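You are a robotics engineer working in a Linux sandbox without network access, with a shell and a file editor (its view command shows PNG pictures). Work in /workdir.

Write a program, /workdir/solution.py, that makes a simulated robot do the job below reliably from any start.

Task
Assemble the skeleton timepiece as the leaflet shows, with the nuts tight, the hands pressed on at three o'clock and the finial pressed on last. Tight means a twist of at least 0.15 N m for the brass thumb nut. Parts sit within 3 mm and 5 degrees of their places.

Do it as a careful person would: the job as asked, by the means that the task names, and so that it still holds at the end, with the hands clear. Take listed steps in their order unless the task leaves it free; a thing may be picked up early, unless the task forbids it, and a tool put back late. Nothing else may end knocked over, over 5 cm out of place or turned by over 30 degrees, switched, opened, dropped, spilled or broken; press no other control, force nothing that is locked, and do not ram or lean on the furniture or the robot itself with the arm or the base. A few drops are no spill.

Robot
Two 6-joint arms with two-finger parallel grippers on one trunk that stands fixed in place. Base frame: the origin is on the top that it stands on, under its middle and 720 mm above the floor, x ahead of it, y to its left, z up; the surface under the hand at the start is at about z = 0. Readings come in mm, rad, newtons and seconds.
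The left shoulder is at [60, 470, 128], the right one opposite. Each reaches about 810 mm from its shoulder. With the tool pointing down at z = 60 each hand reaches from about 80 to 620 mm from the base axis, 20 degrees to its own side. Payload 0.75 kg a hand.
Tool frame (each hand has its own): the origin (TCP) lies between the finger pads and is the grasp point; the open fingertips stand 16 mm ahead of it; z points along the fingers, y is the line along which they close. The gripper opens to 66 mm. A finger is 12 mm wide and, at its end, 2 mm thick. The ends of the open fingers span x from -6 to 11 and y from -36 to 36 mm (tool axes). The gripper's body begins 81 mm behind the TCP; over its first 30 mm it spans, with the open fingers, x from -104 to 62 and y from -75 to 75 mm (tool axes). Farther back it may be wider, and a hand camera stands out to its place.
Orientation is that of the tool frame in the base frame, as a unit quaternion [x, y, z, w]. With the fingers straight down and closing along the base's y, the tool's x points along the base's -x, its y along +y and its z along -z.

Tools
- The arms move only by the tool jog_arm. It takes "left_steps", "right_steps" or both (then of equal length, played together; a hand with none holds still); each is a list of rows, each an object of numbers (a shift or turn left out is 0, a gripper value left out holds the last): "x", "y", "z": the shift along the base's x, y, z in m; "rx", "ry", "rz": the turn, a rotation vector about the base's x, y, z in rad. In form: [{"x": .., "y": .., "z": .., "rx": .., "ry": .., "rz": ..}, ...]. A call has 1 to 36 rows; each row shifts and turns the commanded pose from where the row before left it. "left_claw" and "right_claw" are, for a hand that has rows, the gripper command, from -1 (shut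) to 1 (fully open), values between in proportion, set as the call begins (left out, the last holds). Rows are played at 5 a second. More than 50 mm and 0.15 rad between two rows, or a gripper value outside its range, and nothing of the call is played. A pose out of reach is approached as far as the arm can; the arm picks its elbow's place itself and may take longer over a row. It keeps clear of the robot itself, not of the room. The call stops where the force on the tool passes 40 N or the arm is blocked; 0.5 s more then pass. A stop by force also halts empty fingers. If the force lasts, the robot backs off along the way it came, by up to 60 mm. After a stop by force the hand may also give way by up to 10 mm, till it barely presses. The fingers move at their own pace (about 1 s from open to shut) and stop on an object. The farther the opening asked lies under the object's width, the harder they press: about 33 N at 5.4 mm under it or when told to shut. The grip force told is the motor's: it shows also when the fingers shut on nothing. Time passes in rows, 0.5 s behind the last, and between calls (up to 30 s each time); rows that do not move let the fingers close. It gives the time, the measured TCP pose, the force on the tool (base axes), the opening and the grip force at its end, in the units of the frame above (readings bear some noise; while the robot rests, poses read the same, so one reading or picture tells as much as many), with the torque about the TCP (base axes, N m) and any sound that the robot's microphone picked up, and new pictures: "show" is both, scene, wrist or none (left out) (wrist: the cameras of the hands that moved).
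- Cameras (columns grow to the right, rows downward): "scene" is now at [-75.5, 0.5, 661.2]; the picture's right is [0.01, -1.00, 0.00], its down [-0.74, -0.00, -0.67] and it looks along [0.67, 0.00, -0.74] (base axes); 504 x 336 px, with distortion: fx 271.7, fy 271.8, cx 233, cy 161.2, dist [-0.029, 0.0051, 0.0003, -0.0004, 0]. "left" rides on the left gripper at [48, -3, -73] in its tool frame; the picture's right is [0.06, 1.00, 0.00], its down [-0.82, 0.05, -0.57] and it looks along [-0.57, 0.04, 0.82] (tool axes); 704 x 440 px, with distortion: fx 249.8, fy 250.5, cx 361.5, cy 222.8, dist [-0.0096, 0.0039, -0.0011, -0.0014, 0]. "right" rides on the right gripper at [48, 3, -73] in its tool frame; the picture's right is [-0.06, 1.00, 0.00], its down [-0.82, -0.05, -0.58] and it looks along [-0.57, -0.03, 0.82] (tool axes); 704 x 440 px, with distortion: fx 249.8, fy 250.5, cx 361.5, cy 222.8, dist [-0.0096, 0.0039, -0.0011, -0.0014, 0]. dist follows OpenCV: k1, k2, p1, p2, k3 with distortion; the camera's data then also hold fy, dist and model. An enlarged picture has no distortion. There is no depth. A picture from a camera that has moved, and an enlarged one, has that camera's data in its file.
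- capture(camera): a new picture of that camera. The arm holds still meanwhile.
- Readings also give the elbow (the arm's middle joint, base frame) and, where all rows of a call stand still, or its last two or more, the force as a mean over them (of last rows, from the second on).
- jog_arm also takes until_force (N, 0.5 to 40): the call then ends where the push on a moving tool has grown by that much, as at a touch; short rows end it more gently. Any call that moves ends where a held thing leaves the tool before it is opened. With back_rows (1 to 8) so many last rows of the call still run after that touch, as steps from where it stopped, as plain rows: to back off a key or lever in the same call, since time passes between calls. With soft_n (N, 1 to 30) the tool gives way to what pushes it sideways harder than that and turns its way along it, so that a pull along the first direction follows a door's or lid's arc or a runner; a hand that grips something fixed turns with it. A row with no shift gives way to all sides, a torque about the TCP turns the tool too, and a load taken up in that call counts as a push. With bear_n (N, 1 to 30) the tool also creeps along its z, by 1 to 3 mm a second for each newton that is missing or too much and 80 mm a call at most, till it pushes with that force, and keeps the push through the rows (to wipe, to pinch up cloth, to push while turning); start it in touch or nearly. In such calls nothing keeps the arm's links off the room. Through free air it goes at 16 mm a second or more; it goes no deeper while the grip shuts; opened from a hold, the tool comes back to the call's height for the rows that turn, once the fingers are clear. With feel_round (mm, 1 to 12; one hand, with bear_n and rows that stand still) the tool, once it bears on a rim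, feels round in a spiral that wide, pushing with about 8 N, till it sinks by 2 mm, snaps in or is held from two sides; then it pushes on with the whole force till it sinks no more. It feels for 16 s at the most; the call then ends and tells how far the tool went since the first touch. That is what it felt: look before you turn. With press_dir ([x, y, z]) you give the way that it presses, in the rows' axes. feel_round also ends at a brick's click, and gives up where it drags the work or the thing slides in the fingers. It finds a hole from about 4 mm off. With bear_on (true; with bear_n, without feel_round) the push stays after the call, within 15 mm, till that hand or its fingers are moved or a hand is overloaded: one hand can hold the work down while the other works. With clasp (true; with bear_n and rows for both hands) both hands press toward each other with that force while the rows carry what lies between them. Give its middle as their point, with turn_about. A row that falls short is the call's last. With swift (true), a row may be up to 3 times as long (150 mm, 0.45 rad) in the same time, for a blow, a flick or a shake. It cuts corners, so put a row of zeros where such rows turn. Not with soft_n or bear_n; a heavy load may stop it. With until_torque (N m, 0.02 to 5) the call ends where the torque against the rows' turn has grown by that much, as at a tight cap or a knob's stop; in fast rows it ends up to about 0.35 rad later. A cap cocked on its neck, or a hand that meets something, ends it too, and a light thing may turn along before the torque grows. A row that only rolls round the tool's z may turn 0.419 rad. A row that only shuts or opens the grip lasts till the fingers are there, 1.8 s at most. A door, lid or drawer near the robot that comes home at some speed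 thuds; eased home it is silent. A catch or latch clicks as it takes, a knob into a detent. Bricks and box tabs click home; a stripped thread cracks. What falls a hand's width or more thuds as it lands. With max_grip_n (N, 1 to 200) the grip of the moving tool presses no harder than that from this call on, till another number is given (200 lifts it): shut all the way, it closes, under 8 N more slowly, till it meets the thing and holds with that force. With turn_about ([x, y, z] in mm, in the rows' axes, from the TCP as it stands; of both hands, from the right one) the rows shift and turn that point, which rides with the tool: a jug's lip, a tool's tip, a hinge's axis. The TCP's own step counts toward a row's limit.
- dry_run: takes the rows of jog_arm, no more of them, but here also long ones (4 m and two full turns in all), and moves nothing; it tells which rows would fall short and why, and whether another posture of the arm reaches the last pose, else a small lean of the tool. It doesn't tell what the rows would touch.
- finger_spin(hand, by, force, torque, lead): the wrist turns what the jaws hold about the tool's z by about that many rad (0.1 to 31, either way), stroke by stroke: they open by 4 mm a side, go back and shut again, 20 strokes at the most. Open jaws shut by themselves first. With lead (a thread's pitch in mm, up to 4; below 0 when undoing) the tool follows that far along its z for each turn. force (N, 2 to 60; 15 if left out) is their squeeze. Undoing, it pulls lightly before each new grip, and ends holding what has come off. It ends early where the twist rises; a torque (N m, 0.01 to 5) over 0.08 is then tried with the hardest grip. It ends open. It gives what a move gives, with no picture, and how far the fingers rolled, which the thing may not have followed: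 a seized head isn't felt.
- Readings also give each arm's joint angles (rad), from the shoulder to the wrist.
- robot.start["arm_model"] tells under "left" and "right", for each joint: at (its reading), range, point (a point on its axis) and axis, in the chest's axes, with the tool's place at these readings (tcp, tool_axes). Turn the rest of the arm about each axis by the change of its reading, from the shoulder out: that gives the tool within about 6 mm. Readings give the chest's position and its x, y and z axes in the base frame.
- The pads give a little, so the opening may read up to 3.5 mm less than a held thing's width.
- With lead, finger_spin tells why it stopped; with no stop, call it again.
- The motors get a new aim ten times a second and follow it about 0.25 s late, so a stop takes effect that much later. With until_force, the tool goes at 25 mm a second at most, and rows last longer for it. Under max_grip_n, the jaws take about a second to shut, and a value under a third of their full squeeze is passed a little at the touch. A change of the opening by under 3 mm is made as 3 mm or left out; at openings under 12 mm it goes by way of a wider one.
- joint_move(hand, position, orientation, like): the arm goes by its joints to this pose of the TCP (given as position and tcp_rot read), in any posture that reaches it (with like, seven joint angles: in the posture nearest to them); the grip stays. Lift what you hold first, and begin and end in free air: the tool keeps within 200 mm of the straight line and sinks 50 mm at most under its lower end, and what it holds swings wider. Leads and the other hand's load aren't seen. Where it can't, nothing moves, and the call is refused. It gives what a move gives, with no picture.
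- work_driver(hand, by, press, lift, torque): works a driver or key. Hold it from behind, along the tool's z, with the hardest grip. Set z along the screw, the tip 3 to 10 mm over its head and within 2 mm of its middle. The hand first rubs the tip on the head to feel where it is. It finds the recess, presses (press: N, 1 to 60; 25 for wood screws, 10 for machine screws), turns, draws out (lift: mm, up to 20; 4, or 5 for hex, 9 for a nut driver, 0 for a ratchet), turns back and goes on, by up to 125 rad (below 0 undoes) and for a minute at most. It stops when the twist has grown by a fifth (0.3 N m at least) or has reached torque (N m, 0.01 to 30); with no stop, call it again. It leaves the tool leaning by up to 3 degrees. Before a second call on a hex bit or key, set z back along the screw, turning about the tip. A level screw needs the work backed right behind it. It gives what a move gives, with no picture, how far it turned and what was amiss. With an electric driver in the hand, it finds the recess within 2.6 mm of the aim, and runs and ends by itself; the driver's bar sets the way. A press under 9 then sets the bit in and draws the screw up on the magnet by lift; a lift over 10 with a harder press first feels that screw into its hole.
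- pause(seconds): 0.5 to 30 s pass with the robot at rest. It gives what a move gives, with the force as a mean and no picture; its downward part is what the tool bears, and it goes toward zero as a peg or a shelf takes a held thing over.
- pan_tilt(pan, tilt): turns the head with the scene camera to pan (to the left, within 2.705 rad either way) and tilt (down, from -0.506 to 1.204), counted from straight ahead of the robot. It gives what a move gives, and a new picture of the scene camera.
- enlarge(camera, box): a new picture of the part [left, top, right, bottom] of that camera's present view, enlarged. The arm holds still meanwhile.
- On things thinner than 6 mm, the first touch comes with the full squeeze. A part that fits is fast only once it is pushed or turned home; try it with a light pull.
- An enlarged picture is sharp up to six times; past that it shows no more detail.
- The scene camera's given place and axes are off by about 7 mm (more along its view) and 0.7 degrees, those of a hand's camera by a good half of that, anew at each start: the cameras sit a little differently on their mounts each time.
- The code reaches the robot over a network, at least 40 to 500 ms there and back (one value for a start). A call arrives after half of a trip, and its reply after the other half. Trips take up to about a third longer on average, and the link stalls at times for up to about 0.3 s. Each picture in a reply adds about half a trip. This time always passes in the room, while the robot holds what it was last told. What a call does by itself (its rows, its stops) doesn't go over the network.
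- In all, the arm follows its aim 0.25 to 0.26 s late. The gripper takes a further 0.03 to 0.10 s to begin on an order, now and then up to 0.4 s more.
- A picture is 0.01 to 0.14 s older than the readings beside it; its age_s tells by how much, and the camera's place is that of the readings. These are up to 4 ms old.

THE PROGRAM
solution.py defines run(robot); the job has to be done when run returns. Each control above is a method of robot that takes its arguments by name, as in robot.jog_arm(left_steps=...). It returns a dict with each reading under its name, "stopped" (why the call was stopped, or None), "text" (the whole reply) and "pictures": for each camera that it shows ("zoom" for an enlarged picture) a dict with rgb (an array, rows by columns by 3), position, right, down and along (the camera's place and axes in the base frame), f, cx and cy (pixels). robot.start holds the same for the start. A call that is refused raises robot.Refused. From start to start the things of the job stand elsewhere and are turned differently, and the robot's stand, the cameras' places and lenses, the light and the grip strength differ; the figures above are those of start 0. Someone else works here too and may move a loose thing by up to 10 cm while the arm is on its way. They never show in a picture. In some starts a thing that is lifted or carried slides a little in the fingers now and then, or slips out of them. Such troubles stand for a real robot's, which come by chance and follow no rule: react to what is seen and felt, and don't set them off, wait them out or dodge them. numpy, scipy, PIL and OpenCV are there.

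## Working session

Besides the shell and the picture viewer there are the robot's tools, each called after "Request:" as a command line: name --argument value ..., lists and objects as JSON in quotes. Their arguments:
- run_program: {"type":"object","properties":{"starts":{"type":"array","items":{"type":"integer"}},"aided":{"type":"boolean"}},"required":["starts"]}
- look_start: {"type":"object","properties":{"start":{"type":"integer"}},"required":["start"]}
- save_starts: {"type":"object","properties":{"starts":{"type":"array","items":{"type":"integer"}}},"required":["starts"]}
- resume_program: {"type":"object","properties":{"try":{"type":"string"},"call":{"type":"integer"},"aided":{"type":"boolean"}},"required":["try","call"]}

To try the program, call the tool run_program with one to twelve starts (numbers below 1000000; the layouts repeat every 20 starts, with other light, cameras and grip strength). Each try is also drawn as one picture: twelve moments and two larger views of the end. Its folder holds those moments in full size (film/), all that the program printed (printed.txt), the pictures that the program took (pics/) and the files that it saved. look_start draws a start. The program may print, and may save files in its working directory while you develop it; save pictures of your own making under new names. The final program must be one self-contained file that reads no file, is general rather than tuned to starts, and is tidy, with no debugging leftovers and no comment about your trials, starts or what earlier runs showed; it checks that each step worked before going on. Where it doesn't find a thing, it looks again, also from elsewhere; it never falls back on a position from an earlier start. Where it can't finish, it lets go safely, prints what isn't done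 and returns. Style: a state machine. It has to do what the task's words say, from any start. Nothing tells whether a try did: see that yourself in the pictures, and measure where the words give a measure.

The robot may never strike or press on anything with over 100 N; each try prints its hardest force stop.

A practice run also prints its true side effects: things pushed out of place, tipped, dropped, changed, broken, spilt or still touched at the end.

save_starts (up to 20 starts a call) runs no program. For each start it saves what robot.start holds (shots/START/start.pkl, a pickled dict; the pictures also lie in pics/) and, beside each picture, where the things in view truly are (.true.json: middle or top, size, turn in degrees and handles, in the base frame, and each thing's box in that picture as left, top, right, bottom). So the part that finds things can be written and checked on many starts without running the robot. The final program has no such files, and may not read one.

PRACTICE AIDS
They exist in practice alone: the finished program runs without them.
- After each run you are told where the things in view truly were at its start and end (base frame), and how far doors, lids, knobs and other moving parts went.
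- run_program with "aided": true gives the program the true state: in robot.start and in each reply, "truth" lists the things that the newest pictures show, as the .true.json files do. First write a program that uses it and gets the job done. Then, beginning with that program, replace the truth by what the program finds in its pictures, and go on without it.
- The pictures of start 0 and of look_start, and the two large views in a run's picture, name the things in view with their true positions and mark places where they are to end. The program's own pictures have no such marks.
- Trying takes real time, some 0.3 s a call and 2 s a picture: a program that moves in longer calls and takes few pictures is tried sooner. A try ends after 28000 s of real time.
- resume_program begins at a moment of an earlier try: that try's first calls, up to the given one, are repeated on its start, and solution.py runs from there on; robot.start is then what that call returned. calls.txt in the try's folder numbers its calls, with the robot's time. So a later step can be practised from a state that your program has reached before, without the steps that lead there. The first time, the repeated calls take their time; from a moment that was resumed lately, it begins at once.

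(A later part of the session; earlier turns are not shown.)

```bash
cd /workdir; cat src/z_job.py
```

```text
# --------------------------------------------------------------------- job

MAX_MISHAPS, MAX_SEARCHES, MAX_RELAYS, MAX_REGRIPS = 8, 5, 8, 4


class State(Enum):
    CALIBRATE = auto()
    SURVEY = auto()
    CHOOSE = auto()
    LOCATE = auto()
    SEARCH = auto()
    PICK = auto()
    RELAY = auto()
    PUT_BACK = auto()
    LEAVE = auto()
    ALIGN = auto()
    INSERT = auto()
    SEAT = auto()
    SCREW = auto()
    PRESS = auto()
    TAMP = auto()
    CHECK = auto()
    REGRIP = auto()
    REVIEW = auto()
    RIGHT = auto()
    RECOVER = auto()
    FINISH = auto()
    DONE = auto()


AT_THE_PLATE = {State.ALIGN, State.INSERT, State.SEAT, State.SCREW, State.PRESS, State.TAMP, State.CHECK, State.REVIEW, State.RIGHT}


class Job:
    """The state machine. The method of each state does its work and gives the next state."""

    def __init__(self, robot):
        self.scout = Scout(robot)
        self.scene = self.scout.scene
        self.done = self.mishaps = self.searches = self.relays = self.regrips = 0
        self.handling, self.plate_in_doubt, self.reviewed, self.faults = None, False, False, []

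    def run(self, state=State.CALIBRATE):
        while state is not State.DONE:
            try:
                state = getattr(self, state.name.lower())()
            except (Mishap, ArithmeticError, ValueError, cv2.error) as mishap:
                trace('!!', _tb.format_exc()[-700:]) if not isinstance(mishap, Mishap) else 0  #dev
                print(f"step {self.done + 1}, {state.name.lower()}: {mishap}")
                if self.done >= FRAGILE: return  #dev
                self.mishaps += 1
                self.plate_in_doubt |= state in AT_THE_PLATE
                if self.mishaps > MAX_MISHAPS + 3:
                    state = State.FINISH
                elif state not in (State.CALIBRATE, State.SURVEY):
                    state = State.RECOVER

    @property
    def step(self):
        return LEAFLET[self.done]

    def loose_parts(self):
        return [part for part in self.scene.parts if part.kind is self.step.kind and not part.mounted]

    def calibrate(self):
        for arm in self.scout.arms:
            self.scout.rest(arm)
        for arm in self.scout.arms:
            self.scout.calibrate(arm)
        return State.SURVEY

    def survey(self):
        self.scout.survey((0, 0.4, -0.4)[self.searches // 2])
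        trace('missing', [kind.name for kind in self.scout.missing(KINDS + [BRIDGE])], len(self.scene.parts))  #dev
        return State.CHOOSE

    def choose(self):
        if self.done == STOP: return State.DONE  #dev
        if self.mishaps > MAX_MISHAPS or self.relays > MAX_RELAYS:
            return State.FINISH
        if self.plate_in_doubt:
            return State.LOCATE
        if self.done == len(LEAFLET):
            return State.REVIEW
        if self.handling:
            return State.CHECK
        if not self.loose_parts():
            return State.SEARCH
        move = cheapest(plan_move(self.scout.arms, self.scene, part, self.step, self.relays) for part in self.loose_parts())
        if move.cost >= NEVER:
            self.scout.lose(move.part, move.part.middle, False)
            raise Mishap("found no way to take it")
        trace('==', self.step.kind.name, move.arm.side, 'final' if move.final else 'relay', 'cost', move.cost, 'pitch', round(np.degrees(move.hold.pitch)), 'h', apply(move.hold.T, PAD)[2], 'from', move.part.middle, round(np.degrees(angle(move.part.T[:3, 2], EZ))), 'to', move.goal[:3, 3], round(np.degrees(angle(move.goal[:3, 2], EZ))))  #dev
        self.handling = Handling(self.scout, move)
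        return State.PICK

    def locate(self):
        self.scout.locate_plate()
        self.plate_in_doubt = False
        return State.CHOOSE

    def search(self):
        """A part that is not to be found may have been taken for another, so now and then all are surveyed again."""
        if self.searches > MAX_SEARCHES:
            return State.FINISH
        if not self.scout.search(self.step.kind, self.searches):
            self.searches += 1
        return State.SURVEY if self.searches in (2, 4) and not self.loose_parts() else State.CHOOSE

    def pick(self):
        handling = self.handling
        self.scene.tried_grips.append(handling.part.T @ handling.grip)
        if not handling.approach():
            return State.LEAVE
        handling.close_in()
        handling.shut()
        handling.lift()
        return State.ALIGN if handling.final else State.RELAY

    def relay(self):
        self.handling.lay_down()
        return State.LEAVE

    def put_back(self):
        self.handling.put_back()
        return State.LEAVE

    def leave(self):
        """Leaves a part on the bench. If it was laid down other than upright, it may have rolled, and is sought anew."""
        handling, part = self.handling, self.handling.part
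        handling.withdraw()
        if handling.origin and part.T[2, 2] < 0.99:
            self.scout.lose(part, part.middle, True)
        self.handling, self.relays = None, self.relays + 1
        return State.CHOOSE

    def align(self):
        self.handling.align(self.step)
        return State.INSERT

    def insert(self):
        self.handling.insert(self.step)
        return State[self.step.fixing]

    def seat(self):
        self.handling.seat(self.step)
        return State.CHECK

    def screw(self):
        if self.handling.holding:
            self.handling.let_go()
        self.handling.withdraw()
        if not isinstance(self.handling, Screwing):
            self.handling = Screwing(self.scout, self.handling.part, self.step)
        self.handling.tighten()
        return State.CHECK

    def press(self):
        self.handling.press(self.step)
        return State.CHECK

    def tamp(self):
        self.handling.tamp(self.step)
        return State.CHECK

    def check(self):
        """Lets go and looks. A part that is not as it should be is worked on again, unless it is fast."""
        handling, near, name = self.handling, self.handling.holding, self.step.kind.name
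        if near:
            handling.let_go()
        else:
            handling.track(self.step)
        gap, askew = handling.inspect(self.step, near)
        handling.engaged = True
        fixed = {"SEAT": True, "SCREW": handling.tight, "PRESS": handling.arm.snapped}[self.step.fixing]
        if self.step.fixing != "SEAT" and fixed:
            self.faults += [f"the {name} is fast, but sits badly"] * bool(askew > rad(8) or gap > 3.5)
        elif gap > SEATED or askew > rad(3) or not fixed:
            self.regrips += 1
            if self.regrips <= MAX_REGRIPS:
                tampable = self.step.fixing == "PRESS" and gap < 5 and askew < rad(2.5)
                return State.TAMP if tampable and self.regrips % 2 else State.REGRIP
            if gap > 3:
                return State.FINISH
            self.faults.append(f"the {name} may be loose or point aside")
        handling.part.T, handling.part.mounted = self.scene.plate.T @ inv(handling.plate.T) @ handling.goal, True
        self.plate_in_doubt = handling.plate_has_strayed()
        self.done += 1
        self.mishaps = self.searches = self.relays = self.regrips = 0
        self.handling, self.scene.tried_grips = None, []
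        handling.withdraw()
        return State.CHOOSE

    def regrip(self):
        """Takes hold again of a part that sits badly on its post."""
        if self.step.kind is not NUT:
            self.handling.take_again(self.step)
        return State[self.step.fixing]

    def review(self):
        """Pressing may have turned the dial."""
        self.handling = Righting(self.scout)
        self.reviewed = self.handling.askew() < rad(3)
        self.regrips += 1
        return State.FINISH if self.reviewed or self.regrips > MAX_REGRIPS else State.RIGHT

    def right(self):
        self.handling.turn_back()
        return State.REVIEW

    def recover(self):
        """Frees the hand. A part that may be on its post stays there, one that is merely held is put back, any other is sought anew."""
        handling = self.handling
        if handling:
            arm = handling.arm
            place = apply(arm.tool(), TIP) if handling.holding else handling.part.middle
            handling.holding &= arm.opening > handling.hold.least
            if handling.holding and not handling.engaged:
                return State.PUT_BACK
            if handling.holding:
                handling.let_go()
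            else:
                arm.set_fingers(handling.hold.opening)
                arm.glide(handling.backed(arm.tool(), 25))
            handling.withdraw()
            if not handling.on_post:
                self.scout.lose(handling.part, place, handling.genuine)
                self.handling = None
        return State.CHOOSE

    def finish(self):
        for arm in self.scout.arms:
            with suppress(Mishap):
                arm.set_fingers(OPEN)
                arm.glide(raised(arm.tool(), max(CARRY_HEIGHT - apply(arm.tool(), TIP)[2], 0)))
            with suppress(Mishap):
                self.scout.rest(arm)
        left = [step.kind.name for step in LEAFLET[self.done:]] or ["the clock face may point aside"] * (not self.reviewed)
        if self.faults or left:
            print("not done:", ", ".join(self.faults + left))
        return State.DONE


def run(robot):
    Job(robot).run()
```

```bash
cd /workdir; cat src/f_arm.py; cat src/i_grasp.py
```

```text
# -------------------------------------------------------------------- arms

class Mishap(Exception):
    """A step went wrong in a way that can be tried again."""


JOINTS = [0, 1, 3, 4, 5, 6]
JERKS = np.array([1.5, 3, 5, 1, 1, 1.5]) / 1000
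STIFFNESS = np.array([43, 265, 227, 10.4, 37, 10.4])
OPEN = 66
TIP = np.array([2.5, 0, 16])
PAD = TIP - 4 * EZ
HULL = np.array([TIP] + [(x, y, -81) for x in (-104, 62) for y in (-75, 0, 75)] + [(0, 0, -140), (0, 0, -200)])
HULL_ROOM = np.array([20] + [0] * 6 + [40, 40])


def tool_axes(bearing, lean):
    """The fingers point down, leaning out along a bearing; the camera is on the side behind that bearing."""
    return rot(EZ * bearing) @ rot(EY * (np.pi - lean))


def finger_section(back, opening, side):
    """The four corners of a finger, so far back from its tip (tool frame)."""
    near, far = 7.4 + 0.2 * back + 0.9 * max(back - 52, 0), -2.4 - 0.35 * back
    inner, outer = opening / 2 + 0.1 * back, opening / 2 + 1.6 + 0.46 * back
    return np.array([[x, side * y, TIP[2] - back] for x in (near, far) for y in (inner, outer)])


def finger_edges(opening):
    lines = []
    for side in (-1, 1):
        tip, back = finger_section(0, opening, side), finger_section(30, opening, side)
        for A, B, n in (tip[1], back[1], 16), (tip[2], back[2], 14), (tip[0], tip[2], 10):
            lines.append((A + 0.06 * (B - A), A + 0.94 * (B - A), n))
    return [Lines(lines)]


class Arm:
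    """One arm: its kinematics, its joints' friction, its gripper and its camera.

    Joint angles are those that the motors read; poses are true ones, as far as `errors`
    (six joint offsets, a small turn of the camera and a small shift of the hand) is known.
    """

    def __init__(self, robot, side):
        self.robot, self.side = robot, side
        start, model = robot.start, robot.start["arm_model"][side]
        points = np.array(model["point"])[JOINTS]
        upper = points[2] - points[1]
        self.shoulder = points[1] + start["chest position"]
        self.links = np.linalg.norm([upper, points[4] - points[2], model["tcp"] - points[4]], axis=1)
        self.sign = np.sign(model["axis"][0][2])
        self.knee = np.arctan2(cross(model["axis"][1], EZ) @ upper, upper[2]) - model["at"][1]
        self.range = np.array(model["range"])[JOINTS]
        self.range[2, 0], self.range[3], self.range[4, 0] = self.knee + 0.25, (-1.9, 1.9), 0.2
        self.errors, self.snapped = np.zeros(12), False
        self.note(start)
        self.lose_aim()
        self.friction = np.array([6, 12.3, 9, 2, 2.5, 4.5]) / 1000
        self.told_mount = inv(self.forward(self.q)) @ self.told_camera(start["pictures"][side])
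        self.mount = self.told_mount
        self.wide = Picture(start["pictures"][side], self.camera())
        self.mat = np.array([85.0, 120.0, 150.0])

    # Kinematics

    def forward(self, q):
        waist = rot(EZ * self.sign * q[0])
        upper, fore = waist @ rot(EY * (q[1] + self.knee)), waist @ rot(EY * (q[1] + q[2]))
        hand = fore @ rot(EZ * self.sign * q[3]) @ rot(EY * q[4]) @ rot(EZ * self.sign * q[5])
        return pose(self.shoulder + np.c_[upper[:, 2], fore[:, 2], hand[:, 2]] @ self.links, hand)

    def inverse(self, T):
        """Joint angles for a pose or an array of poses; out of reach, the arm is stretched."""
        R, (a, b, c) = T[..., :3, :3], self.links
        x, y, z = np.moveaxis(T[..., :3, 3] - c * R[..., 2] - self.shoulder, -1, 0)
        waist = np.arctan2(y, x)
        bend = np.arccos(np.clip((x * x + y * y + z * z - a * a - b * b) / (2 * a * b), -1, 1))
        upper = np.arctan2(np.hypot(x, y), z) - np.arctan2(b * np.sin(bend), a + b * np.cos(bend))
        M = Rotation.from_euler("ZY", np.stack([waist, upper + bend], -1)).inv().as_matrix() @ R
        return np.stack([self.sign * waist, upper - self.knee, bend + self.knee,
                         self.sign * np.arctan2(M[..., 1, 2], M[..., 0, 2]), np.arccos(np.clip(M[..., 2, 2], -1, 1)),
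                         self.sign * np.arctan2(M[..., 2, 1], -M[..., 2, 0])], -1)

    def joints(self, T):
        return self.inverse(T @ pose(-self.errors[9:])) - self.errors[:6]

    def leeway(self, T):
        """How far the joints are from their limits at a pose (negative: out of reach)."""
        q = self.joints(T)
        return np.minimum(q - self.range[:, 0], self.range[:, 1] - q).min(-1)

    def crowding(self, T):
        """By how many mm the hand comes too near the robot's trunk or the arm's own base, at a pose or an array of poses."""
        X = placed(T, HULL)
        trunk, foot = np.hypot(X[..., 0], X[..., 1]) - HULL_ROOM, np.linalg.norm(X - self.shoulder * [1, 1, 0], axis=-1)
        palm = np.linalg.norm(T[..., :3, 3] - 40 * T[..., :3, 2] - self.shoulder * [1, 1, 0] - 40 * EZ, axis=-1)
        return np.maximum(np.maximum(95 - trunk, 160 - foot).max(-1), np.maximum(195 - palm, 0))

    def reachable(self, T):
        """The pose itself or, if that is out of reach, the nearest one with the hand leaning about its fingertips."""
        if self.leeway(T) > 0:
            return T
        tip = apply(T, TIP)
        across = unit(cross(EZ, tip - self.shoulder))
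        poses = np.array([moved(T, np.r_[across * lean, 0, 0, 0], tip) for lean in sorted(np.arange(-0.7, 0.7, 0.02), key=abs)])
        able = self.leeway(poses) > 0
        if not able.any():
            raise Mishap("the way is out of reach")
        return poses[able.argmax()]

    def tool(self, q=None):
        return self.forward((self.q if q is None else q) + self.errors[:6]) @ pose(self.errors[9:])

    def camera(self, errors=None):
        errors = self.errors if errors is None else errors
        return self.forward(self.q + errors[:6]) @ moved(self.mount, errors[6:], TIP)

    def bearing(self, point):
        return heading(point - self.shoulder)

    # Moving

    def ask(self, control, **arguments):
        try:
            reply = getattr(self.robot, control)(**arguments)
        except self.robot.Refused as refusal:
            raise Mishap(f"{control} was refused: {refusal}") from refusal
        self.snapped |= "snap" in (reply.get("heard") or "")
        return reply

    def note(self, reply):
        side = self.side
        self.q = self.inverse(pose(reply[side + "_position"], Rotation.from_quat(reply[side + "_tcp_rot"]).as_matrix()))
        self.opening = reply[side + "_grip_width"]
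        self.force, self.torque = np.array(reply[side + "_wrist_force"]), np.array(reply[side + "_torque"])
        self.stopped, self.text = reply["stopped"], reply["text"]

    def command(self, aims, opening=None, **options):
        """Sends the motors' aim through these joint angles."""
        rows, before = [], self.forward(self.aim)
        for aim in aims:
            after = self.forward(aim)
            step = np.r_[(after[:3, 3] - before[:3, 3]) / 1000, rotvec(after[:3, :3] @ before[:3, :3].T)]
            n = int(max(np.linalg.norm(step[:3]) / 0.049, np.linalg.norm(step[3:]) / 0.149) / (3 if options.get("swift") else 1)) + 1
            rows += [dict(zip(("x", "y", "z", "rx", "ry", "rz"), map(float, step / n)))] * n
            before = after
        if opening is not None:
            options[self.side + "_claw"] = float(np.clip(2 * opening / OPEN - 1, -1, 1))
        self.aim = aims[-1]
        for first in range(0, len(rows), 36):
            self.note(self.ask("jog_arm", **{self.side + "_steps": rows[first:first + 36]}, **options))
            if self.stopped or "out of reach" in self.text:
                self.lose_aim()
                raise Mishap(self.stopped or "the arm fell short of its way")

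    def lose_aim(self):
        """After the robot has moved its aim by itself, takes it to be where the arm is."""
        self.aim, self.due, self.sure, self.way = self.q.copy(), self.q.copy(), False, np.zeros(6)

    def fix_aim(self):
        """In free air, sets the motors' aim to a known pose."""
        T = self.forward(self.aim)
        self.note(self.ask("joint_move", hand=self.side, position=T[:3, 3].tolist(), like=np.insert(self.aim, 2, 0).tolist(),
                           orientation=Rotation.from_matrix(T[:3, :3]).as_quat().tolist()))
        self.due, self.sure, self.way = self.q.copy(), True, np.zeros(6)

    def play(self, q):
        """How far each joint trails its aim; the shoulder's friction grows with its load."""
        wrist = self.forward(q) @ pose(-self.links[2] * EZ)
        return self.friction * [1, 0.42 + np.hypot(*(wrist[:3, 3] - self.shoulder)[:2]) / 900, 1, 1, 1, 1]

    def follow(self, path, opening=None, touching=False, **options):
        """Moves the joints through a path. A joint that turns back is first led across its friction.

        A joint that stays still is relieved of its strain, so that it doesn't creep.
        The path begins where the joints are or, when `touching` something, where they would be without it.
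        """
        aims, aim, q = [], self.aim, self.due if touching else self.q
        moving = np.abs(path - q).max(0) > 1e-9
        for goal in path:
            step = goal - q
            step[(np.abs(step) < 0.0007) & (step * self.way <= 0)] = 0
            way = moving * np.where(step == 0, self.way, np.sign(step))
            aim, q, self.way = aim + step + (way - self.way) * self.play(goal), q + step, way
            aims.append(aim)
        self.due = q
        self.command(aims, opening, **options)

    def line(self, start, end, pace=45):
        """Joint angles along a straight move, `pace` mm or less to a row."""
        shift, twist = end[:3, 3] - start[:3, 3], rotvec(end[:3, :3] @ start[:3, :3].T)
        n = int(max(np.linalg.norm(shift) / pace, np.linalg.norm(twist) / 0.13)) + 1
        poses = [pose(start[:3, 3] + s * shift, rot(s * twist) @ start[:3, :3]) for s in np.arange(1, n + 1) / n]
        return [self.joints(self.reachable(T)) for T in poses]

    def arc(self, start, end):
        """Joint angles along an even move of all joints."""
        coarse = np.array([self.forward(q) for q in np.linspace(start, end, 9)])
        length = np.linalg.norm(np.diff(coarse[:, :3, 3], axis=0), axis=1).max() * 8
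        twist = max(np.linalg.norm(rotvec(B[:3, :3] @ A[:3, :3].T)) for A, B in zip(coarse, coarse[1:])) * 8
        return list(np.linspace(start, end, int(max(length / 46, twist / 0.14)) + 2)[1:])

    def travel(self, T, opening=None):
        """Swings the arm to a pose, never lower on the way than a straight line would be."""
        if np.abs(self.aim - self.q).max() > 0.06:
            trace('!! aim lost', self.aim - self.q)  #dev
            self.lose_aim()
        if not self.sure:
            self.fix_aim()
        path = self.arc(self.q, self.joints(self.reachable(T)))
        poses = np.array([self.tool(q) for q in path])
        poses[:, 2, 3] = np.maximum(poses[:, 2, 3], np.linspace(self.tool()[2, 3], T[2, 3], len(path) + 1)[1:])
        self.follow([high if leeway > 0 else q for q, high, leeway in zip(path, self.joints(poses), self.leeway(poses))], opening)

    def glide(self, T, pace=45, opening=None):
        self.follow(self.line(self.tool(), T, pace), opening)

    def steer(self, T, points, slack=1.0, gain=1.0):
        """A short move that brings some points of the tool to where pose T has them, in height within the slack.

        The big joints move in jerks, so they are left still where the others can make up for them.
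        """
        def error(q):
            tool = self.tool(q)
            miss = (apply(tool, points) - apply(T, points)) / [0.2, 0.2, slack]
            return np.r_[miss.ravel(), rotvec(tool @ inv(T)) / [0.005, 0.005, 0.012]]

        T = self.reachable(T)
        goal = self.joints(T)
        J = np.stack([error(goal + 1e-4 * e) / 1e-4 for e in np.eye(6)], 1)
        risk, plans = ((J * JERKS) ** 2).sum(0), []
        for still in product((False, True), repeat=6):
            still, miss = np.array(still), self.q - goal
            miss[~still] = np.linalg.lstsq(J[:, ~still], -J[:, still] @ miss[still], rcond=None)[0]
            plans.append(((error(goal + miss) ** 2).sum() + risk[~still].sum(), goal + miss))
        self.inch(self.q, self.q + gain * (min(plans, key=lambda plan: plan[0])[1] - self.q))

    def lowering(self, point):
        """The change of the joints that lowers a point of the tool by 1 mm: of the shoulder alone, which keeps it closely in line."""
        nudge = 1e-4 * np.eye(6)[1]
        return nudge / (apply(self.tool(), point) - apply(self.tool(self.q + nudge), point))[2]

    def sink(self, depth, point, touching=False):
        start = self.due if touching else self.q
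        self.inch(start, start + depth * self.lowering(point), touching)

    def inch(self, start, end, touching=False):
        rows = int(np.linalg.norm((self.tool(start) - self.tool(end))[:3, 3]) / 5) + 2
        self.follow(list(np.linspace(start, end, rows)[1:]) + [end], touching=touching)

    def stir(self):
        """Circles the fingertips in a small, widening spiral."""
        s = np.linspace(0, 1, 19)[1:]
        shifts = np.zeros((len(s), 6))
        shifts[:, 3:5] = (0.35 + 0.65 * s)[:, None] * np.c_[0.013 * np.sin(6 * np.pi * s), 0.0085 * np.cos(6 * np.pi * s)]
        self.command(list(self.aim + shifts) + [self.aim])

    def rub(self, size):
        """Takes the load off the hand and lets it grow again slowly, while the wrist rocks and sways.

        A part that bears on a post is thus drawn across the post's middle time and again.
        """
        s = np.linspace(0, 1, 33)
        shifts = np.outer(8 * s, self.lowering(PAD))
        shifts[:, 3:5] = size * np.c_[0.014 * np.sin(4 * np.pi * s), 0.017 * np.sin(14 * np.pi * s)]
        self.follow([self.q] * 2 + list(self.q + shifts) + [self.q + shifts[-1]], touching=True)

    def wiggle(self, radius, sway=0.0):
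        """Works the whole hand twice round a small level circle, swaying it to and fro about the upright."""
        phases, T = np.linspace(0, 4 * np.pi, 17), self.tool(self.due)
        twists = [[0, 0, sway * np.sin(1.5 * a), radius * np.cos(a), radius * np.sin(a), 0] for a in phases] + [[0] * 6] * 2
        self.follow([self.joints(moved(T, np.array(twist, float), apply(T, PAD))) for twist in twists], touching=True)

    def push(self, force, point):
        """Strains the joints so that a point of the tool presses straight down harder by so many newtons.

        It eases off at the end, so that nothing gives way between two calls, when no sound is told.
        """
        rates = np.array([apply(self.tool(self.q + 1e-4 * e) - self.tool(), point)[2] for e in np.eye(6)]) / 1e-4
        strain = -rates / 1000 / STIFFNESS
        self.due = self.due + force * strain
        self.command([self.aim + (force + extra) * strain for extra in (0, 3, 3, 3, 3, 3, 0)])

    def load(self):
        """How hard the tool bears down. The elbow's friction shows as a force that is mostly level, and is taken out."""
        return self.force[2] - 0.3 * self.force[:2] @ unit((self.tool()[:3, 3] - self.shoulder)[:2])

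    def relax(self):
        """Takes the strain out of the joints, so that the hand stays put when it lets go."""
        self.follow([self.q, self.q], touching=True)

    def set_fingers(self, opening, **options):
        self.command([self.aim], opening, **options)

    def gauge_friction(self):
        """Rocks all joints to and fro, and takes their friction from how far they trail."""
        here, lags = self.aim, []
        for way in (1, -1, 1, -1):
            self.command([here - way * 0.035] * 2 + [here - way * 0.02, here - way * 0.01, here, here])
            lags.append(way * (here - self.q))
        found = np.clip(np.mean(lags, axis=0) * self.friction / self.play(here), 0.001, 0.025)
        self.friction = self.friction + [0.75, 0.3, 0.35, 0.5, 0.3, 0.6] * (found - self.friction)
        self.way = -np.ones(6)
        trace('friction', self.friction * 1000)  #dev

    # Seeing

    @staticmethod
    def told_camera(data):
        return pose(data["position"], square_up(np.c_[data["right"], data["down"], data["along"]]))

    def picture(self, X=None, masked=True):
        """A new picture: the whole view, or an enlargement that takes in the points X."""
        if X is None:
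            data = self.ask("capture", camera=self.side)["pictures"][self.side]
        else:
            data = self.ask("enlarge", camera=self.side, box=self.box(X))["pictures"]["zoom"]
        self.q = self.inverse(self.told_camera(data) @ inv(self.told_mount))
        picture = Picture(data, self.camera())
        if masked:
            self.mask_fingers(picture)
        if X is None:
            mat = mat_colour(picture)
            self.mat = self.mat if mat is None else mat
        return picture

    def box(self, X):
        self.wide.camera, size = self.camera(), self.wide.size
        uv = np.clip(self.wide.project(X), 0, size)
        span = np.ceil(size * np.clip((np.ptp(uv, axis=0) / size).max(), 1 / 6, 1)).astype(int)
        corner = np.clip((uv.min(0) + uv.max(0) - span) / 2, 0, size - span).astype(int)
        return [int(v) for v in np.r_[corner, corner + span]]

    def mask_fingers(self, picture):
        for side in (-1, 1):
            for backs in (-0.6, 50), (50, 72):
                sections = np.vstack([finger_section(back, self.opening - 0.8, side) for back in backs])
                sections += [[0.7, 0, 0], [0.7, 1.2 * side, 0], [-0.7, 0, 0], [-0.7, 1.2 * side, 0]] * 2
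                picture.block(apply(self.tool(), sections))

    def find_mount(self):
        """Finds where the camera truly sits, from the fingertips' outline at two openings."""
        views = []
        for opening in (24, OPEN):
            self.set_fingers(opening)
            span = TIP + [[x, y, 0] for x in (-28, 22) for y in (-self.opening / 2 - 22, self.opening / 2 + 22)]
            views.append((self.picture(apply(self.tool(), span), masked=False), self.opening))
        tool, prior = self.tool(), stiffness(0.001, 8)
        toward = unit(apply(tool, TIP) - self.camera()[:3, 3])
        guesses = [pose(toward * depth) @ tool for depth in np.arange(-12, 12.1, 1.5)]
        fits = [seek_edges(picture, finger_edges(opening), guesses, TIP, prior, 12) for picture, opening in views]
        if min(fit.support for fit in fits) < 0.5:
            raise Mishap("the fingertips were not made out")
        weights = [fit.information[3:, 3:] for fit in fits]
        tip = np.linalg.solve(sum(weights), sum(w @ fit.pivot for w, fit in zip(weights, fits)))
        self.mount = pose(TIP - apply(inv(tool), tip)) @ self.mount

    def viewpoint(self, point, distance, bearing, lean, slant):
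        """The tool's pose from which the camera sees a point at a slant to the fingers."""
        R = tool_axes(bearing, lean)
        return pose(point - R @ (self.mount[:3, 3] + distance * rot(-slant * EY) @ EZ), R)


# ------------------------------------------------------------ grasp planning

SPINS = np.array([turn(EZ * a) for a in rad(np.arange(0, 360, 11.25))])
# Round parts lie in the fingers like octagons: they stay as they are only at every fourth spin.
UNSTEADINESS = np.tile([12, 7, 0, 7], 8)
NEVER = 1000.0


class Hold:
    """A way of holding a part: the tool's pose in the part's frame, closing along y."""

    def __init__(self, kind, band, pitch, height, aside=0):
        radius, low, high = band
        self.kind, self.pitch, self.width = kind, pitch, 2 * radius
        self.opening, self.least = min(OPEN, self.width + 13), 0.92 * self.width - 3.5
        self.T = pose(EZ * height, tool_axes(0, pitch)) @ pose(-PAD - aside * EX)
        x, _, z = apply(inv(self.T), np.outer(np.arange(low + 0.25, high, 0.5), EZ)).T
        back = TIP[2] - z
        self.contact = 0.5 * ((back > 1) & (back < 24) & (x > -1 - 0.35 * back) & (x < 6 + 0.2 * back)).sum()
        self.cost = 12 * np.exp(-self.contact / 4) + 1.5 * abs(aside)

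    @cached_property
    def spin_costs(self):
        """What it costs, for each of the SPINS, that the fingers come near the rest of the part or may turn it."""
        kind = self.kind
        if kind is BRIDGE:
            return np.where(SPINS[:, 1, 0] < -0.999, 0, NEVER)
        others = [solid for solid in kind.solids if isinstance(solid, Slab) or solid.r0 > self.width / 2 + 0.6]
        fingers = np.vstack([hand_points(self.width)[0], hand_points(self.opening)[0]])
        X = placed((SPINS if kind.keyed else SPINS[:1]) @ self.T, fingers)
        gap = np.minimum.reduce([solid.distance(X).min(-1) for solid in others] + [np.full(len(X), 9)])
        return np.where(gap < 1, NEVER, np.maximum(3.5 - gap, 0) ** 2) + UNSTEADINESS * kind.keyed


@lru_cache(None)
def holds(kind, upright):
    """The ways of holding a kind of part. One that is tiny or tipped over may also be held near the fingers' edge."""
    found = []
    for band in kind.bands[:1] if upright else kind.bands:
        radius, low, high = band
        heights = np.linspace(low + 1, high - 1, int(np.clip((high - low) / 2.2, 4, 7 if upright else 5)))
        asides = (0, -2.2, 2.2) if kind.height < 15 and radius < 7 or not upright else (0,)
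        found += [Hold(kind, band, *way) for way in product(rad(np.arange(-170, 181, 10)), heights, asides)]
    return [hold for hold in found if hold.contact >= 3 and hold.spin_costs.min() < NEVER]


def pose_costs(arm, scene, poses, opening, lift, without):
    """How awkward and how cramped each pose of the tool is, coming down to it from `lift` mm above."""
    costs = np.full(len(poses), NEVER)
    lean = np.arccos(-np.clip(poses[:, 2, 2], -1, 1))
    leeway = np.minimum(arm.leeway(poses), arm.leeway(raised(poses, lift)))
    able = np.flatnonzero((lean < rad(62)) & (leeway > 0.08))
    if len(able):
        X, room = hand_points(opening)
        hand = placed(poses[able], X)
        tips = np.concatenate([hand[:, :36] + EZ * z for z in (10, 22, 36)], axis=1)
        gaps = np.minimum((scene.distances(hand, without) - room).min(2), scene.distances(tips, without).min(2))
        sure, possible = 0.25 * np.maximum(6 - gaps, 0) ** 2 + 8 * np.maximum(1 - gaps, 0)
        q = arm.joints(poses[able])
        stretch = np.maximum(arm.range[2, 0] + 0.35 - q[:, 2], 0)
        costs[able] = (sure + np.minimum(possible, 28) + 4 * lean[able] ** 2 + 30 * np.maximum(0.35 - leeway[able], 0) ** 2
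                       + 80 * stretch ** 2 + 0.15 * np.abs(q[:, 5]) + 0.02 * arm.crowding(poses[able]) ** 2)
    return costs


class Move:
    """A planned move of one part: the tool's pose in the part's frame, and where the part is to go."""

    def __init__(self, cost, arm, part, hold=None, flip=None, grip=None, goal=None):
        self.cost, self.arm, self.part, self.hold, self.flip, self.grip, self.goal = cost, arm, part, hold, flip, grip, goal
        self.final = False


class Planner:
    """Finds the best way for one arm to take up a part and to put it down elsewhere."""

    def __init__(self, arm, scene, part, T):
        self.arm, self.scene, self.part = arm, scene, part
        self.picks, kind = [], part.kind
        flips = [np.eye(4)] + [pose(2 * kind.centre, rot(EX * np.pi))] * kind.reversible
        for hold in holds(kind, bool(T[2, 2] > 0.94 or kind.reversible and T[2, 2] < -0.94)):
            for flip in flips:
                poses = T @ flip @ SPINS @ hold.T
                if poses[:, 2, 2].min() < -0.45:
                    costs = hold.cost + hold.spin_costs + 25 * poses[:, 2, 1] ** 2 * (abs(T[2, 2]) < 0.5)
                    for tried in scene.tried_grips:
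                        costs += 13 * np.exp(-((poses - tried)[:, :3] ** 2).sum(1) @ [1.5, 1.5, 1.5, 1 / 600])
                    able = costs < NEVER
                    costs[able] += pose_costs(arm, scene, poses[able], hold.opening, 60, part)
                    if costs.min() < NEVER:
                        self.picks.append((hold, flip, costs))
        self.picks.sort(key=lambda pick: pick[2].min())

    def best(self, goals, lift, keyed, spin_costs=0, limit=NEVER, pitch_cost=0):
        """The best move to one of these poses of the part, if it costs less than a limit; if keyed, goal k goes with spin k."""
        best = Move(NEVER, self.arm, self.part)
        for hold, flip, picks in self.picks:
            if picks.min() >= min(best.cost, limit):
                break
            picks = picks + spin_costs + pitch_cost * hold.pitch ** 2
            puts = pose_costs(self.arm, self.scene, goals @ hold.T, min(OPEN, hold.width + 8), lift, self.part)
            i, j = ((picks + puts).argmin(),) * 2 if keyed else (picks.argmin(), puts.argmin())
            if picks[i] + puts[j] < best.cost:
                best = Move(picks[i] + puts[j], self.arm, self.part, hold, flip, SPINS[i] @ hold.T, goals[j] @ inv(SPINS[i]))
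        return best

    def to_seat(self, step):
        """Leaning fingers see and press badly. A clock hand is held with its pointer toward the camera."""
        facing = -SPINS[:, 0, 0]
        unseen = np.where(facing > 0.6, 16 * (1 - facing), NEVER) * (step.kind in HANDS)
        move = self.best(self.scene.plate.T @ step.seat @ SPINS, step.travel + step.mouth[2] + 20, step.kind.keyed, unseen,
                         pitch_cost=36 if step.fixing == "PRESS" else 10)
        move.final = True
        return move


def lying(kind, place, tilt):
    """The poses, one for each of the SPINS, in which a part rests on a place at a tilt about its y."""
    R = rot(EY * tilt)
    return pose(place) @ SPINS @ pose(EZ * -((kind.core - kind.centre) @ R[2]).min() - R @ kind.centre, R)


def cheapest(moves):
    return min(moves, key=lambda move: move.cost)


def plan_move(arms, scene, part, step, relays):
    """The best move for a part: to its seat, or to a free place from where that is easier.

    There it is stood upright if possible, else turned part of the way. Each relay so far makes another less welcome.
    """
    kind, planners = part.kind, [Planner(arm, scene, part, part.T) for arm in arms]
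    best = cheapest(planner.to_seat(step) for planner in planners)
    if best.cost < 14 or kind is BRIDGE:
        return best
    places, total = scene.free_places(part), best.cost - 8 - 3 * relays
    goals = [lying(kind, place, 0)[0] @ turn(rotvec(scene.plate.T @ step.seat)) @ SPINS for place in places]
    moves = [cheapest(planner.best(poses, 30, keyed, 0, total) for planner in planners) for poses in goals for keyed in {False, kind.keyed}]
    for move in sorted(moves, key=lambda move: move.cost):
        if move.cost < total - 2:
            onward = min(Planner(arm, scene, part, move.goal).to_seat(step).cost for arm in arms)
            if move.cost + onward < total:
                best, total = move, move.cost + onward
    now = np.arccos(abs(part.T[2, 2]) if kind.reversible else np.clip(part.T[2, 2], -1, 1))
    for (tilt, rest, fall), way in product(kind.ways_to_lay(), (1, -1)):
        extra = 22 + 10 * rest + 1.2 * fall + (15 + 20 * relays) * (rest > now - 0.4)
        if 0 < tilt < now + 0.4 and places and extra < total - 8:
            goals, up = np.concatenate([lying(kind, place, way * tilt)[::2] for place in places]), rot(EY * way * tilt)[2]
            sticking_out = (kind.core @ up).min() - (kind.corners @ SPINS[:, :3, :3] @ up).min(1)
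            move = cheapest(planner.best(goals, 30, False, 8 * np.maximum(sticking_out - 1, 0), total - extra) for planner in planners)
            if move.cost + extra < total:
                best, total = move, move.cost + extra
    return best
```

```bash
cd /workdir; cat src/l_fasten.py src/d_parts.py; cat dev/build.py; cat /tmp/fin.py
```

```text
# --------------------------------------------------- turning mounted parts

THREAD_PITCH, FREE_TURNS = 1.0, 5.8
RESISTING, TIGHT = 0.12, 0.2


def plan_strokes(arms, scene, part, seat):
    """The move with the longest strokes on a nut, and the spins of one stroke (clockwise)."""
    best = (-NEVER,)
    for arm, pitch in product(arms, rad([0, 10, 20, 30, 40])):
        hold = Hold(NUT, NUT.bands[0], pitch, 9)
        poses = seat @ SPINS @ hold.T
        able = (pose_costs(arm, scene, poses, hold.opening, 40, part) < 12) & (arm.leeway(poses) > 0.17)
        able &= np.abs(arm.joints(poses)[:, 5]) < 2.6
        for first in np.flatnonzero(able):
            spins = (first - np.arange(len(SPINS))) % len(SPINS)
            spins = spins[:able[spins].argmin()]
            best = max(best, (len(spins) - 9 * pitch, arm, hold, SPINS[spins]), key=lambda plan: plan[0])
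    if best[0] < 0:
        raise Mishap("found no way to turn it")
    _, arm, hold, spins = best
    trace('strokes', arm.side, np.degrees(hold.pitch), len(spins))  #dev
    return Move(0, arm, part, hold, np.eye(4), spins[0] @ hold.T, seat), spins


class Screwing(Handling):
    """Runs a nut that stands on its stud down, stroke by stroke, and tightens it."""

    def __init__(self, scout, part, step):
        seat = scout.scene.plate.T @ step.seat
        part.T = raised(seat, np.clip(part.T[2, 3] - seat[2, 3], 0, 7))
        move, self.spins = plan_strokes(scout.arms, scout.scene, part, seat)
        super().__init__(scout, move)
        self.on_post = self.engaged = True
        self.friction, self.turns, self.wrings, self.heights, self.idle = 0.1, 0, 0, [], [0.03] * 2
        self.track(step)

    def twist(self):
        """The torque in the wrist's last joint, with its friction (N m, clockwise)."""
        return -self.arm.torque @ self.arm.tool()[:3, 2]

    def stroke(self, spins, height):
        """Joint angles along a stroke, with the nut's foot at this height."""
        path = self.arm.joints(pose([*self.part.T[:2, 3], height], self.goal[:3, :3]) @ spins @ self.hold.T)
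        return list(path[(len(path) - 1) % 2::2] if self.hold.pitch == 0 else path)

    def take_hold(self, spin, max_grip_n, tolerance):
        self.grip = spin @ self.hold.T
        self.home_in(0, tolerance)
        self.shut(max_grip_n)

    def run_down(self, turns):
        """A brisk stroke with a light grip, of so many turns at most."""
        spins = self.spins[:int(turns * len(SPINS)) + 1]
        self.take_hold(spins[0], 8, 2)
        self.turns += (len(spins) - 1) / len(SPINS)
        self.arm.follow(self.stroke(spins, self.part.T[2, 3] - 2), touching=True, swift=True)
        trace('stroke', self.heights[-1] - self.goal[2, 3], 'turns', self.turns, 'twist', self.twist(), self.arm.opening, _tr('brass thumb nut', self.goal[:3, 3]))  #dev

    def wring(self):
        """A stroke in steps with a firm grip, in small ones where the nut resists; tells whether it withstands enough.

        What the twist reads while the nut runs freely does not count.
        The fingers hold best on the knurl's flats, so each such stroke begins at another spin.
        """
        arm, first, wary = self.arm, (0, 2, 1, 3)[self.wrings % 4], self.wrings > 0
        self.take_hold(self.spins[first], 26, 1.1)
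        self.wrings += 1
        room, twists = 2 * np.pi * (len(self.spins) - 1 - first) / len(SPINS), [0, 0]
        while room > 0.1 and sum(twist > RESISTING for twist in twists) < 9:
            step = 0.02 if max(twists[-2:]) > RESISTING else 0.03 if wary and len(twists) < 5 else 0.19
            T = moved(arm.tool(arm.due), np.r_[-EZ * step, 0, 0, 0], self.part.middle)
            arm.follow([arm.joints(T)] * 2, touching=True)
            room -= step
            twists.append((self.twist() - self.friction) / np.cos(self.hold.pitch))
            trace('  wring', twists[-1], 'step', step, arm.force, arm.opening, _tr('brass thumb nut', self.goal[:3, 3]))  #dev
            if arm.opening < self.hold.least + 1.5:
                break
            if twists[-1] < RESISTING:
                self.idle.append(twists[-1])
            if min(twists[-3:]) > RESISTING and np.mean(twists[-3:]) > TIGHT + np.clip(np.median(self.idle), 0, 0.04):
                return True
        return False

    def turn_back(self):
        """Opens the fingers and takes them back to where a stroke begins; that shows the wrist's friction, too."""
        arm = self.arm
        with suppress(Mishap):
            arm.set_fingers(self.hold.opening)
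        self.holding = False
        back = self.stroke(self.spins, max(self.part.T[2, 3] - 0.5, self.goal[2, 3] - 2))[::-1]
        back = back[np.abs(np.array(back)[:, 5] - arm.q[5]).argmin():]
        arm.follow(back, swift=True)
        if len(back) > 2:
            self.friction += 0.3 * (np.clip(-self.twist(), 0.05, 0.2) - self.friction)

    def tighten(self):
        """The turns so far are counted, and checked against how far the nut has sunk."""
        self.approach()
        self.close_in()
        for _ in range(14 * len(SPINS) // len(self.spins)):
            if not self.find_part(4):
                raise Mishap("the nut is not seen on its stud")
            self.heights.append(self.part.T[2, 3])
            left = FREE_TURNS - min(self.turns, (max(self.heights[:2]) - self.heights[-1]) / THREAD_PITCH + 1)
            with suppress(Mishap):
                if left > 0.2 and not self.wrings:
                    self.run_down(left)
                elif self.wring():
                    self.tight = True
                    return
            self.turn_back()
        raise Mishap("it did not get tight")


class Righting(Handling):
    """Looks at the dial under the hands, where it lies loose, and turns it back if it points aside."""

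    def __init__(self, scout):
        scene = scout.scene
        dial = Thing(DIAL, scene.plate.T @ FACE.seat)
        scene.parts = [part for part in scene.parts if part.kind is not DIAL] + [dial]
        move = cheapest(Planner(arm, scene, dial, dial.T).to_seat(FACE) for arm in scout.arms)
        if move.cost >= NEVER:
            raise Mishap("found no way to the clock face")
        trace('== righting', move.arm.side, move.cost, 'pitch', round(np.degrees(move.hold.pitch)))  #dev
        super().__init__(scout, move)
        self.on_post = self.engaged = self.covered = True
        self.track(FACE)
        if not _state.get('teased'): _state['teased'] = True; self.goal = self.goal @ turn(EZ * rad(8) * self.arm.sign)  #dev

    def askew(self):
        return self.inspect(FACE, False)[1]

    def turn_back(self):
        self.take_again(FACE)
        self.point(FACE)
        self.let_go()
        self.withdraw()


# ------------------------------------------------------------------- parts
# A part's frame has its origin in the middle of its foot and z up its bore.

class Kind:
    """A kind of part: its shape, and the bands (radius, from z, to z) where fingers may hold it.

    It is `keyed` if it matters which way it points. `plainness` tells how readily its edges
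    are met in pictures, `vividness` how well its colours usually stand out. `balance` is the
    height of its centre of mass, if that is not about half way up.
    """

    def __init__(self, name, solids, bands=(), keyed=False, reversible=False, plainness=1.0, vividness=0.55, balance=None):
        self.name, self.solids, self.bands = name, solids, bands
        self.keyed, self.reversible, self.plainness, self.vividness = keyed, reversible, plainness, vividness
        self.corners = np.vstack([solid.corners() for solid in solids])
        self.core = np.vstack([solid.corners() for solid in solids if type(solid) is Round] or [self.corners])
        self.height = self.corners[:, 2].max()
        self.centre = EZ * (self.height + self.corners[:, 2].min()) / 2
        self.balance = self.centre if balance is None else EZ * balance
        self.radius = np.linalg.norm(self.corners - self.centre, axis=1).max()
        self.sprawling = any(np.hypot(*self.corners.T[:2]).max() > 1.5 * band[0] for band in bands)
        self.lumps = [solid.corners() for solid in solids] if self.radius > 100 else [self.corners]
        self.painted = [(solid, solid.corners()) for solid in solids if solid.colour is not None]

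    def distance(self, X):
        return np.minimum.reduce([solid.distance(X) for solid in self.solids])

    def ways_to_lay(self):
        """Tilts at which the part may be let go on a level, each with the tilt at which it comes to rest, and its fall."""
        degrees = np.arange(181)
        height = -(np.c_[np.sin(rad(degrees)), 0 * degrees, np.cos(rad(degrees))] @ (self.core - self.balance).T).min(1)
        near = np.clip(degrees[:, None] + np.arange(-3, 4), 0, 180)
        rest = near[degrees, height[near].argmin(1)]
        for _ in range(6):
            rest = rest[rest]
        return [(rad(i), rad(rest[i]), height[i] - height[rest[i]]) for i in degrees
                if rest[i] == i or i % 15 == 0 and i - 8 > rest[i] == rest[min(i + 10, 180)]]


class Thing:
    """A part, or the plate, with its best known pose."""

    def __init__(self, kind, T):
        self.kind, self.T, self.mounted = kind, T, False

    @property
    def middle(self):
        return apply(self.T, self.kind.centre)


def arbor(z):
    """The steel tube of a wheel, split where its disc sits."""
    return [Round(STEEL, 0, z, 5.75, bore=2.5, edges="bwi"), Round(STEEL, z, 44, 5.75, bore=2.5, edges="twi")]


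def wheel(name, colour, top, tips, roots, inner, plainness=1.0):
    disc = [Round(None, top - 2, top, tips, bore=inner, edges="tb"),
            Round(None, top - 2, top, roots, bore=inner, edges="t"),
            Round(colour, top - 2, top, (tips + roots) / 2 - 0.3, bore=inner, edges="i"),
            Round(STEEL, top - 9, top - 3, 7.5, edges="")]
    return Kind(name, arbor(top - 2) + disc, [(5.75, top, 44), (5.75, 0, top - 9)], plainness=plainness, balance=11 + top / 2)


def pointer(name, half_width, shoulder, length):
    blade = [(5.5, -half_width), (shoulder, -half_width), (length, 0), (shoulder, half_width), (5.5, half_width)]
    return Kind(name, [Slab(DARK, 0, 1.5, blade, 1), Round(DARK, 0, 10, 6.2, bore=2.5)], [(6.2, 0, 10)], keyed=True, plainness=0.9)


def anchor_arms():
    pieces = [(5, -2.2), (16.4, 10.9), (15.4, 14.9), (3.3, -0.1)], [(16.4, 10.9), (19.6, 18.4), (15.4, 19.4), (15.4, 14.9)]
    pieces += tuple([(-x, y) for x, y in piece[::-1]] for piece in pieces)
    return [Slab(DARK, 27.9, 31.7, piece) for piece in pieces]


def disc_mark(z, r, at=(0, 0)):
    return Round(DARK, z - 0.1, z + 0.01, r, edges="t", at=at)


BARREL = Kind("mainspring barrel", [Round(BRASS, 0, 12, 25, bore=2.5, edges="bwi"), Round(BRASS, 12, 14, 28.8, edges=""),
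                                    Round(None, 12, 14, 29.8, edges="tb"), Round(None, 12, 14.01, 27.8, edges="t"),
                                    arbor(14)[1]], [(5.75, 14, 44), (25, 0, 12)], plainness=1.1, vividness=0.75, balance=9)
CENTRE = wheel("center wheel", BRASS, 19, 26.8, 24.8, 22)
THIRD = wheel("third wheel", BRASS, 23, 22.8, 20.8, 18)
FOURTH = wheel("fourth wheel", BRASS, 27, 19.8, 17.8, 15)
ESCAPE = wheel("escape wheel", STEEL, 31, 14.2, 12.2, 10, 0.87)
ANCHOR = Kind("pallet anchor", arbor(28) + [Round(STEEL, 43.9, 44, 5.75, bore=2.5, edges="")] + anchor_arms(),
              [(5.75, 32, 44), (5.75, 0, 28)], keyed=True, vividness=0.36)
STEM = Kind("bell stem", [Round(DARK, 0, 50, 8, bore=3.5)], [(8, 0, 50)], reversible=True, vividness=0.38)
PILLAR = Kind("brass pillar", [Round(BRASS, 0, 4, 9, bore=3.5), Round(BRASS, 4, 41, 7, edges="w"),
                               Round(BRASS, 41, 45, 9, bore=3.5)], [(7, 5, 40)], reversible=True, plainness=0.9)
BELL = Kind("steel bell", [Round(None, 0, 8, 26, edges="bw"), Round(STEEL, 8, 14, 24, 22, edges=""),
                           Round(STEEL, 14, 19.9, 22, 10, edges=""), disc_mark(20, 3.7)], [(26, 0, 8)],
            plainness=1.15, vividness=0.8)
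BRIDGE = Kind("bridge bar", [Slab(BRASS, 0, 8, rectangle(10, 124), 3)]
              + [Hole(DARK, 0, 8, r, at=(0, y)) for r, y in ((3.4, 112), (3.1, 32), (3.4, -112))], [(10, 0, 8)], keyed=True)
NUT = Kind("brass thumb nut", [Round(BRASS, 0, 4, 7, bore=3.35, edges="bwi"), Round(None, 3.9, 4, 7, edges="t"),
                               Round(BRASS, 4, 13, 11, bore=3.35, edges=""), Round(BRASS, 12.9, 13, 11, bore=3.35, edges="i"),
                               Round(None, 4, 13, 11.5, bore=3.35, edges="tbw"),
                               Round(None, 4, 13, 11, bore=3.35, edges="t")], [(11.5, 4, 13)], plainness=1.2, vividness=0.6)
DIAL = Kind("clock face", [Round(None, 0, 4, 6, edges=""), Round(BRASS, 4, 13, 28),
                           Round(STEEL, 13, 13.4, 27.05, edges="t"), disc_mark(13.4, 2.96)], [(28, 4, 13)], keyed=True, vividness=0.7)
HOUR = pointer("hour hand", 2.5, 11.9, 16.9)
MINUTE = pointer("minute hand", 1.5, 18.2, 26.2)
FINIAL = Kind("finial", [Round(BRASS, 0, 8.5, 6.55, bore=2.5, edges="bwi"), Round(BRASS, 8.5, 11, 6.55, 6.02, edges="tw"),
                         Round(BRASS, 11, 12.4, 6.02, 3.5, edges="w"), Round(BRASS, 12.4, 13, 3.5, 1, edges="")], [(6.5, 0, 9)],
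              plainness=0.88)
HANDS = (HOUR, MINUTE)
POINTED = (ANCHOR, *HANDS)

# The plate's frame has its origin in the middle of the brass sheet, on top. Its pins stand in a row along y.
ROW = -22
BELL_STUD = (38, -50)
STUDS = [(ROW, 118), (ROW, -106), BELL_STUD]
TALL_PIN = (ROW, 38)
STUD_TOP, PIN_TOP, TALL_PIN_TOP = 62.7, 40, 90
MAT, TABLE, PLATE_LEVEL = 10, 0, 36


def pin(at, top):
    return [Round(STEEL, 0, top - 2, 2, edges="bw", at=at), Round(STEEL, top - 2, top, 2, 0.9, edges="tw", at=at)]


def stud(at):
    return [Round(STEEL, 0, 52, 3, edges="bw", at=at), Round(STEEL, 52, STUD_TOP - 0.6, 3, edges="w", at=at),
            Round(STEEL, STUD_TOP - 0.6, STUD_TOP, 3, 2.4, edges="t", at=at)]


PLATE_BODY = [Slab(BRASS, -22, -5, rectangle(72.2, 134.4), 8), Slab(BRASS, -1.4, 0, rectangle(65.05, 127.55), 4)]
PLATE_POSTS = sum([pin((ROW, y), PIN_TOP) for y in (75, 4, -26, -53, -80)] + [stud(at) for at in STUDS],
                  pin(TALL_PIN, TALL_PIN_TOP))
PLATE = Kind("plate", PLATE_BODY + PLATE_POSTS, keyed=True)
SHEET, POSTS = Kind("sheet", PLATE_BODY[1:]), Kind("posts", PLATE_POSTS)
KINDS = [BARREL, CENTRE, THIRD, FOURTH, ESCAPE, ANCHOR, STEM, PILLAR, BELL, NUT, DIAL, HOUR, MINUTE, FINIAL]


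class Step:
    """One step of the leaflet: which part goes on which post, how high it sits, and which way it points.

    `mouth` is how high in the part its bore begins, `bite` how deep the post has to go in to be surely in the bore.
    """

    def __init__(self, kind, post, top, height, yaw=0, fixing="SEAT", mouth=0, bore=(0, 0), bite=3.5):
        self.kind, self.fixing, self.bite = kind, fixing, bite
        self.tip = np.array([*post, top], float)
        self.mouth = np.array([*bore, mouth], float)
        self.seat = pose([*post, height], rot(EZ * rad(yaw))) @ pose([-bore[0], -bore[1], 0])
        self.travel = top - height - mouth


BRIDGE_MIDDLE = Step(BRIDGE, TALL_PIN, TALL_PIN_TOP, 45, bore=(0, 32), bite=5.5)
BRIDGE_END = Step(BRIDGE, STUDS[1], STUD_TOP, 45, bore=(0, -112))
FACE = Step(DIAL, TALL_PIN, TALL_PIN_TOP, 49, mouth=4)
LEAFLET = [
    Step(BARREL, (ROW, 75), PIN_TOP, 0),
    Step(CENTRE, TALL_PIN, TALL_PIN_TOP, 0),
    Step(THIRD, (ROW, 4), PIN_TOP, 0),
    Step(FOURTH, (ROW, -26), PIN_TOP, 0),
    Step(ESCAPE, (ROW, -53), PIN_TOP, 0),
    Step(ANCHOR, (ROW, -80), PIN_TOP, 0),
    Step(STEM, BELL_STUD, STUD_TOP, 0),
    *[Step(PILLAR, post, STUD_TOP, 0) for post in STUDS[:2]],
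    Step(BELL, BELL_STUD, STUD_TOP, 33, mouth=17),
    BRIDGE_MIDDLE,
    *[Step(NUT, post, STUD_TOP, 53, fixing="SCREW", bite=1.9) for post in STUDS],
    FACE,
    Step(HOUR, TALL_PIN, TALL_PIN_TOP, 63, yaw=-90, fixing="PRESS"),
    Step(MINUTE, TALL_PIN, TALL_PIN_TOP, 73, fixing="PRESS"),
    Step(FINIAL, TALL_PIN, TALL_PIN_TOP, 83, fixing="PRESS", bite=1.9),
]


"""build.py            -> dev/sol.py only
build.py dev [exp.py] -> solution.py with dev tail (and an experiment)
build.py final        -> clean solution.py"""
import glob,sys
src=''.join(open(f).read() for f in sorted(glob.glob('/workdir/src/*.py')))
open('/workdir/dev/sol.py','w').write(src)
if len(sys.argv)>1:
    if sys.argv[1]=='dev': src+=open('/workdir/dev/tail.py').read()+''.join(open(f).read() for f in sys.argv[2:])
    else: src=''.join(l for l in src.splitlines(True) if not l.rstrip().endswith('#dev'))
    open('/workdir/solution.py','w').write(src)
import glob,re,os,sys
name=sys.argv[1]
for f in sorted(glob.glob('/workdir/runs/04[2-9]_start*/trace.txt')):
    L=open(f).read().splitlines(); idx=[i for i,l in enumerate(L) if '== '+name in l]
    if not idx: continue
    out=[]
    for l in L[idx[-1]:]:
        if '==' in l and name not in l: break
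        if m:=re.search(r'== .* pitch (\d+) h ([\d.]+)',l): out.append('p%s h%s'%m.groups())
        elif m:=re.search(r'push \d+ sunk ([-\d.]+) load ([-\d.]+)',l): out.append('%.0f/%.0f'%tuple(map(float,m.groups())))
        elif m:=re.search(r'stirred sunk ([-\d.]+) load ([-\d.]+)',l): out.append('s%.0f/%.0f'%tuple(map(float,m.groups())))
        elif 'snap' in l: out.append('SNAP')
        elif 'tamp' in l: out.append('TAMP')
        elif 'left the tool' in l: out.append('SLIP')
        elif 'hang' in l: out.append('hang')
        elif ' offset' in l and any('/' in o for o in out): out.append('o')
        elif m:=re.search(r'check [\d.]+ \[(.*?)\]',l): out.append('C'+m.group(1).split()[2])
    print(f.split('/')[-2][:3]+'_'+f.split('/')[-2][9:],' '.join(out))
```

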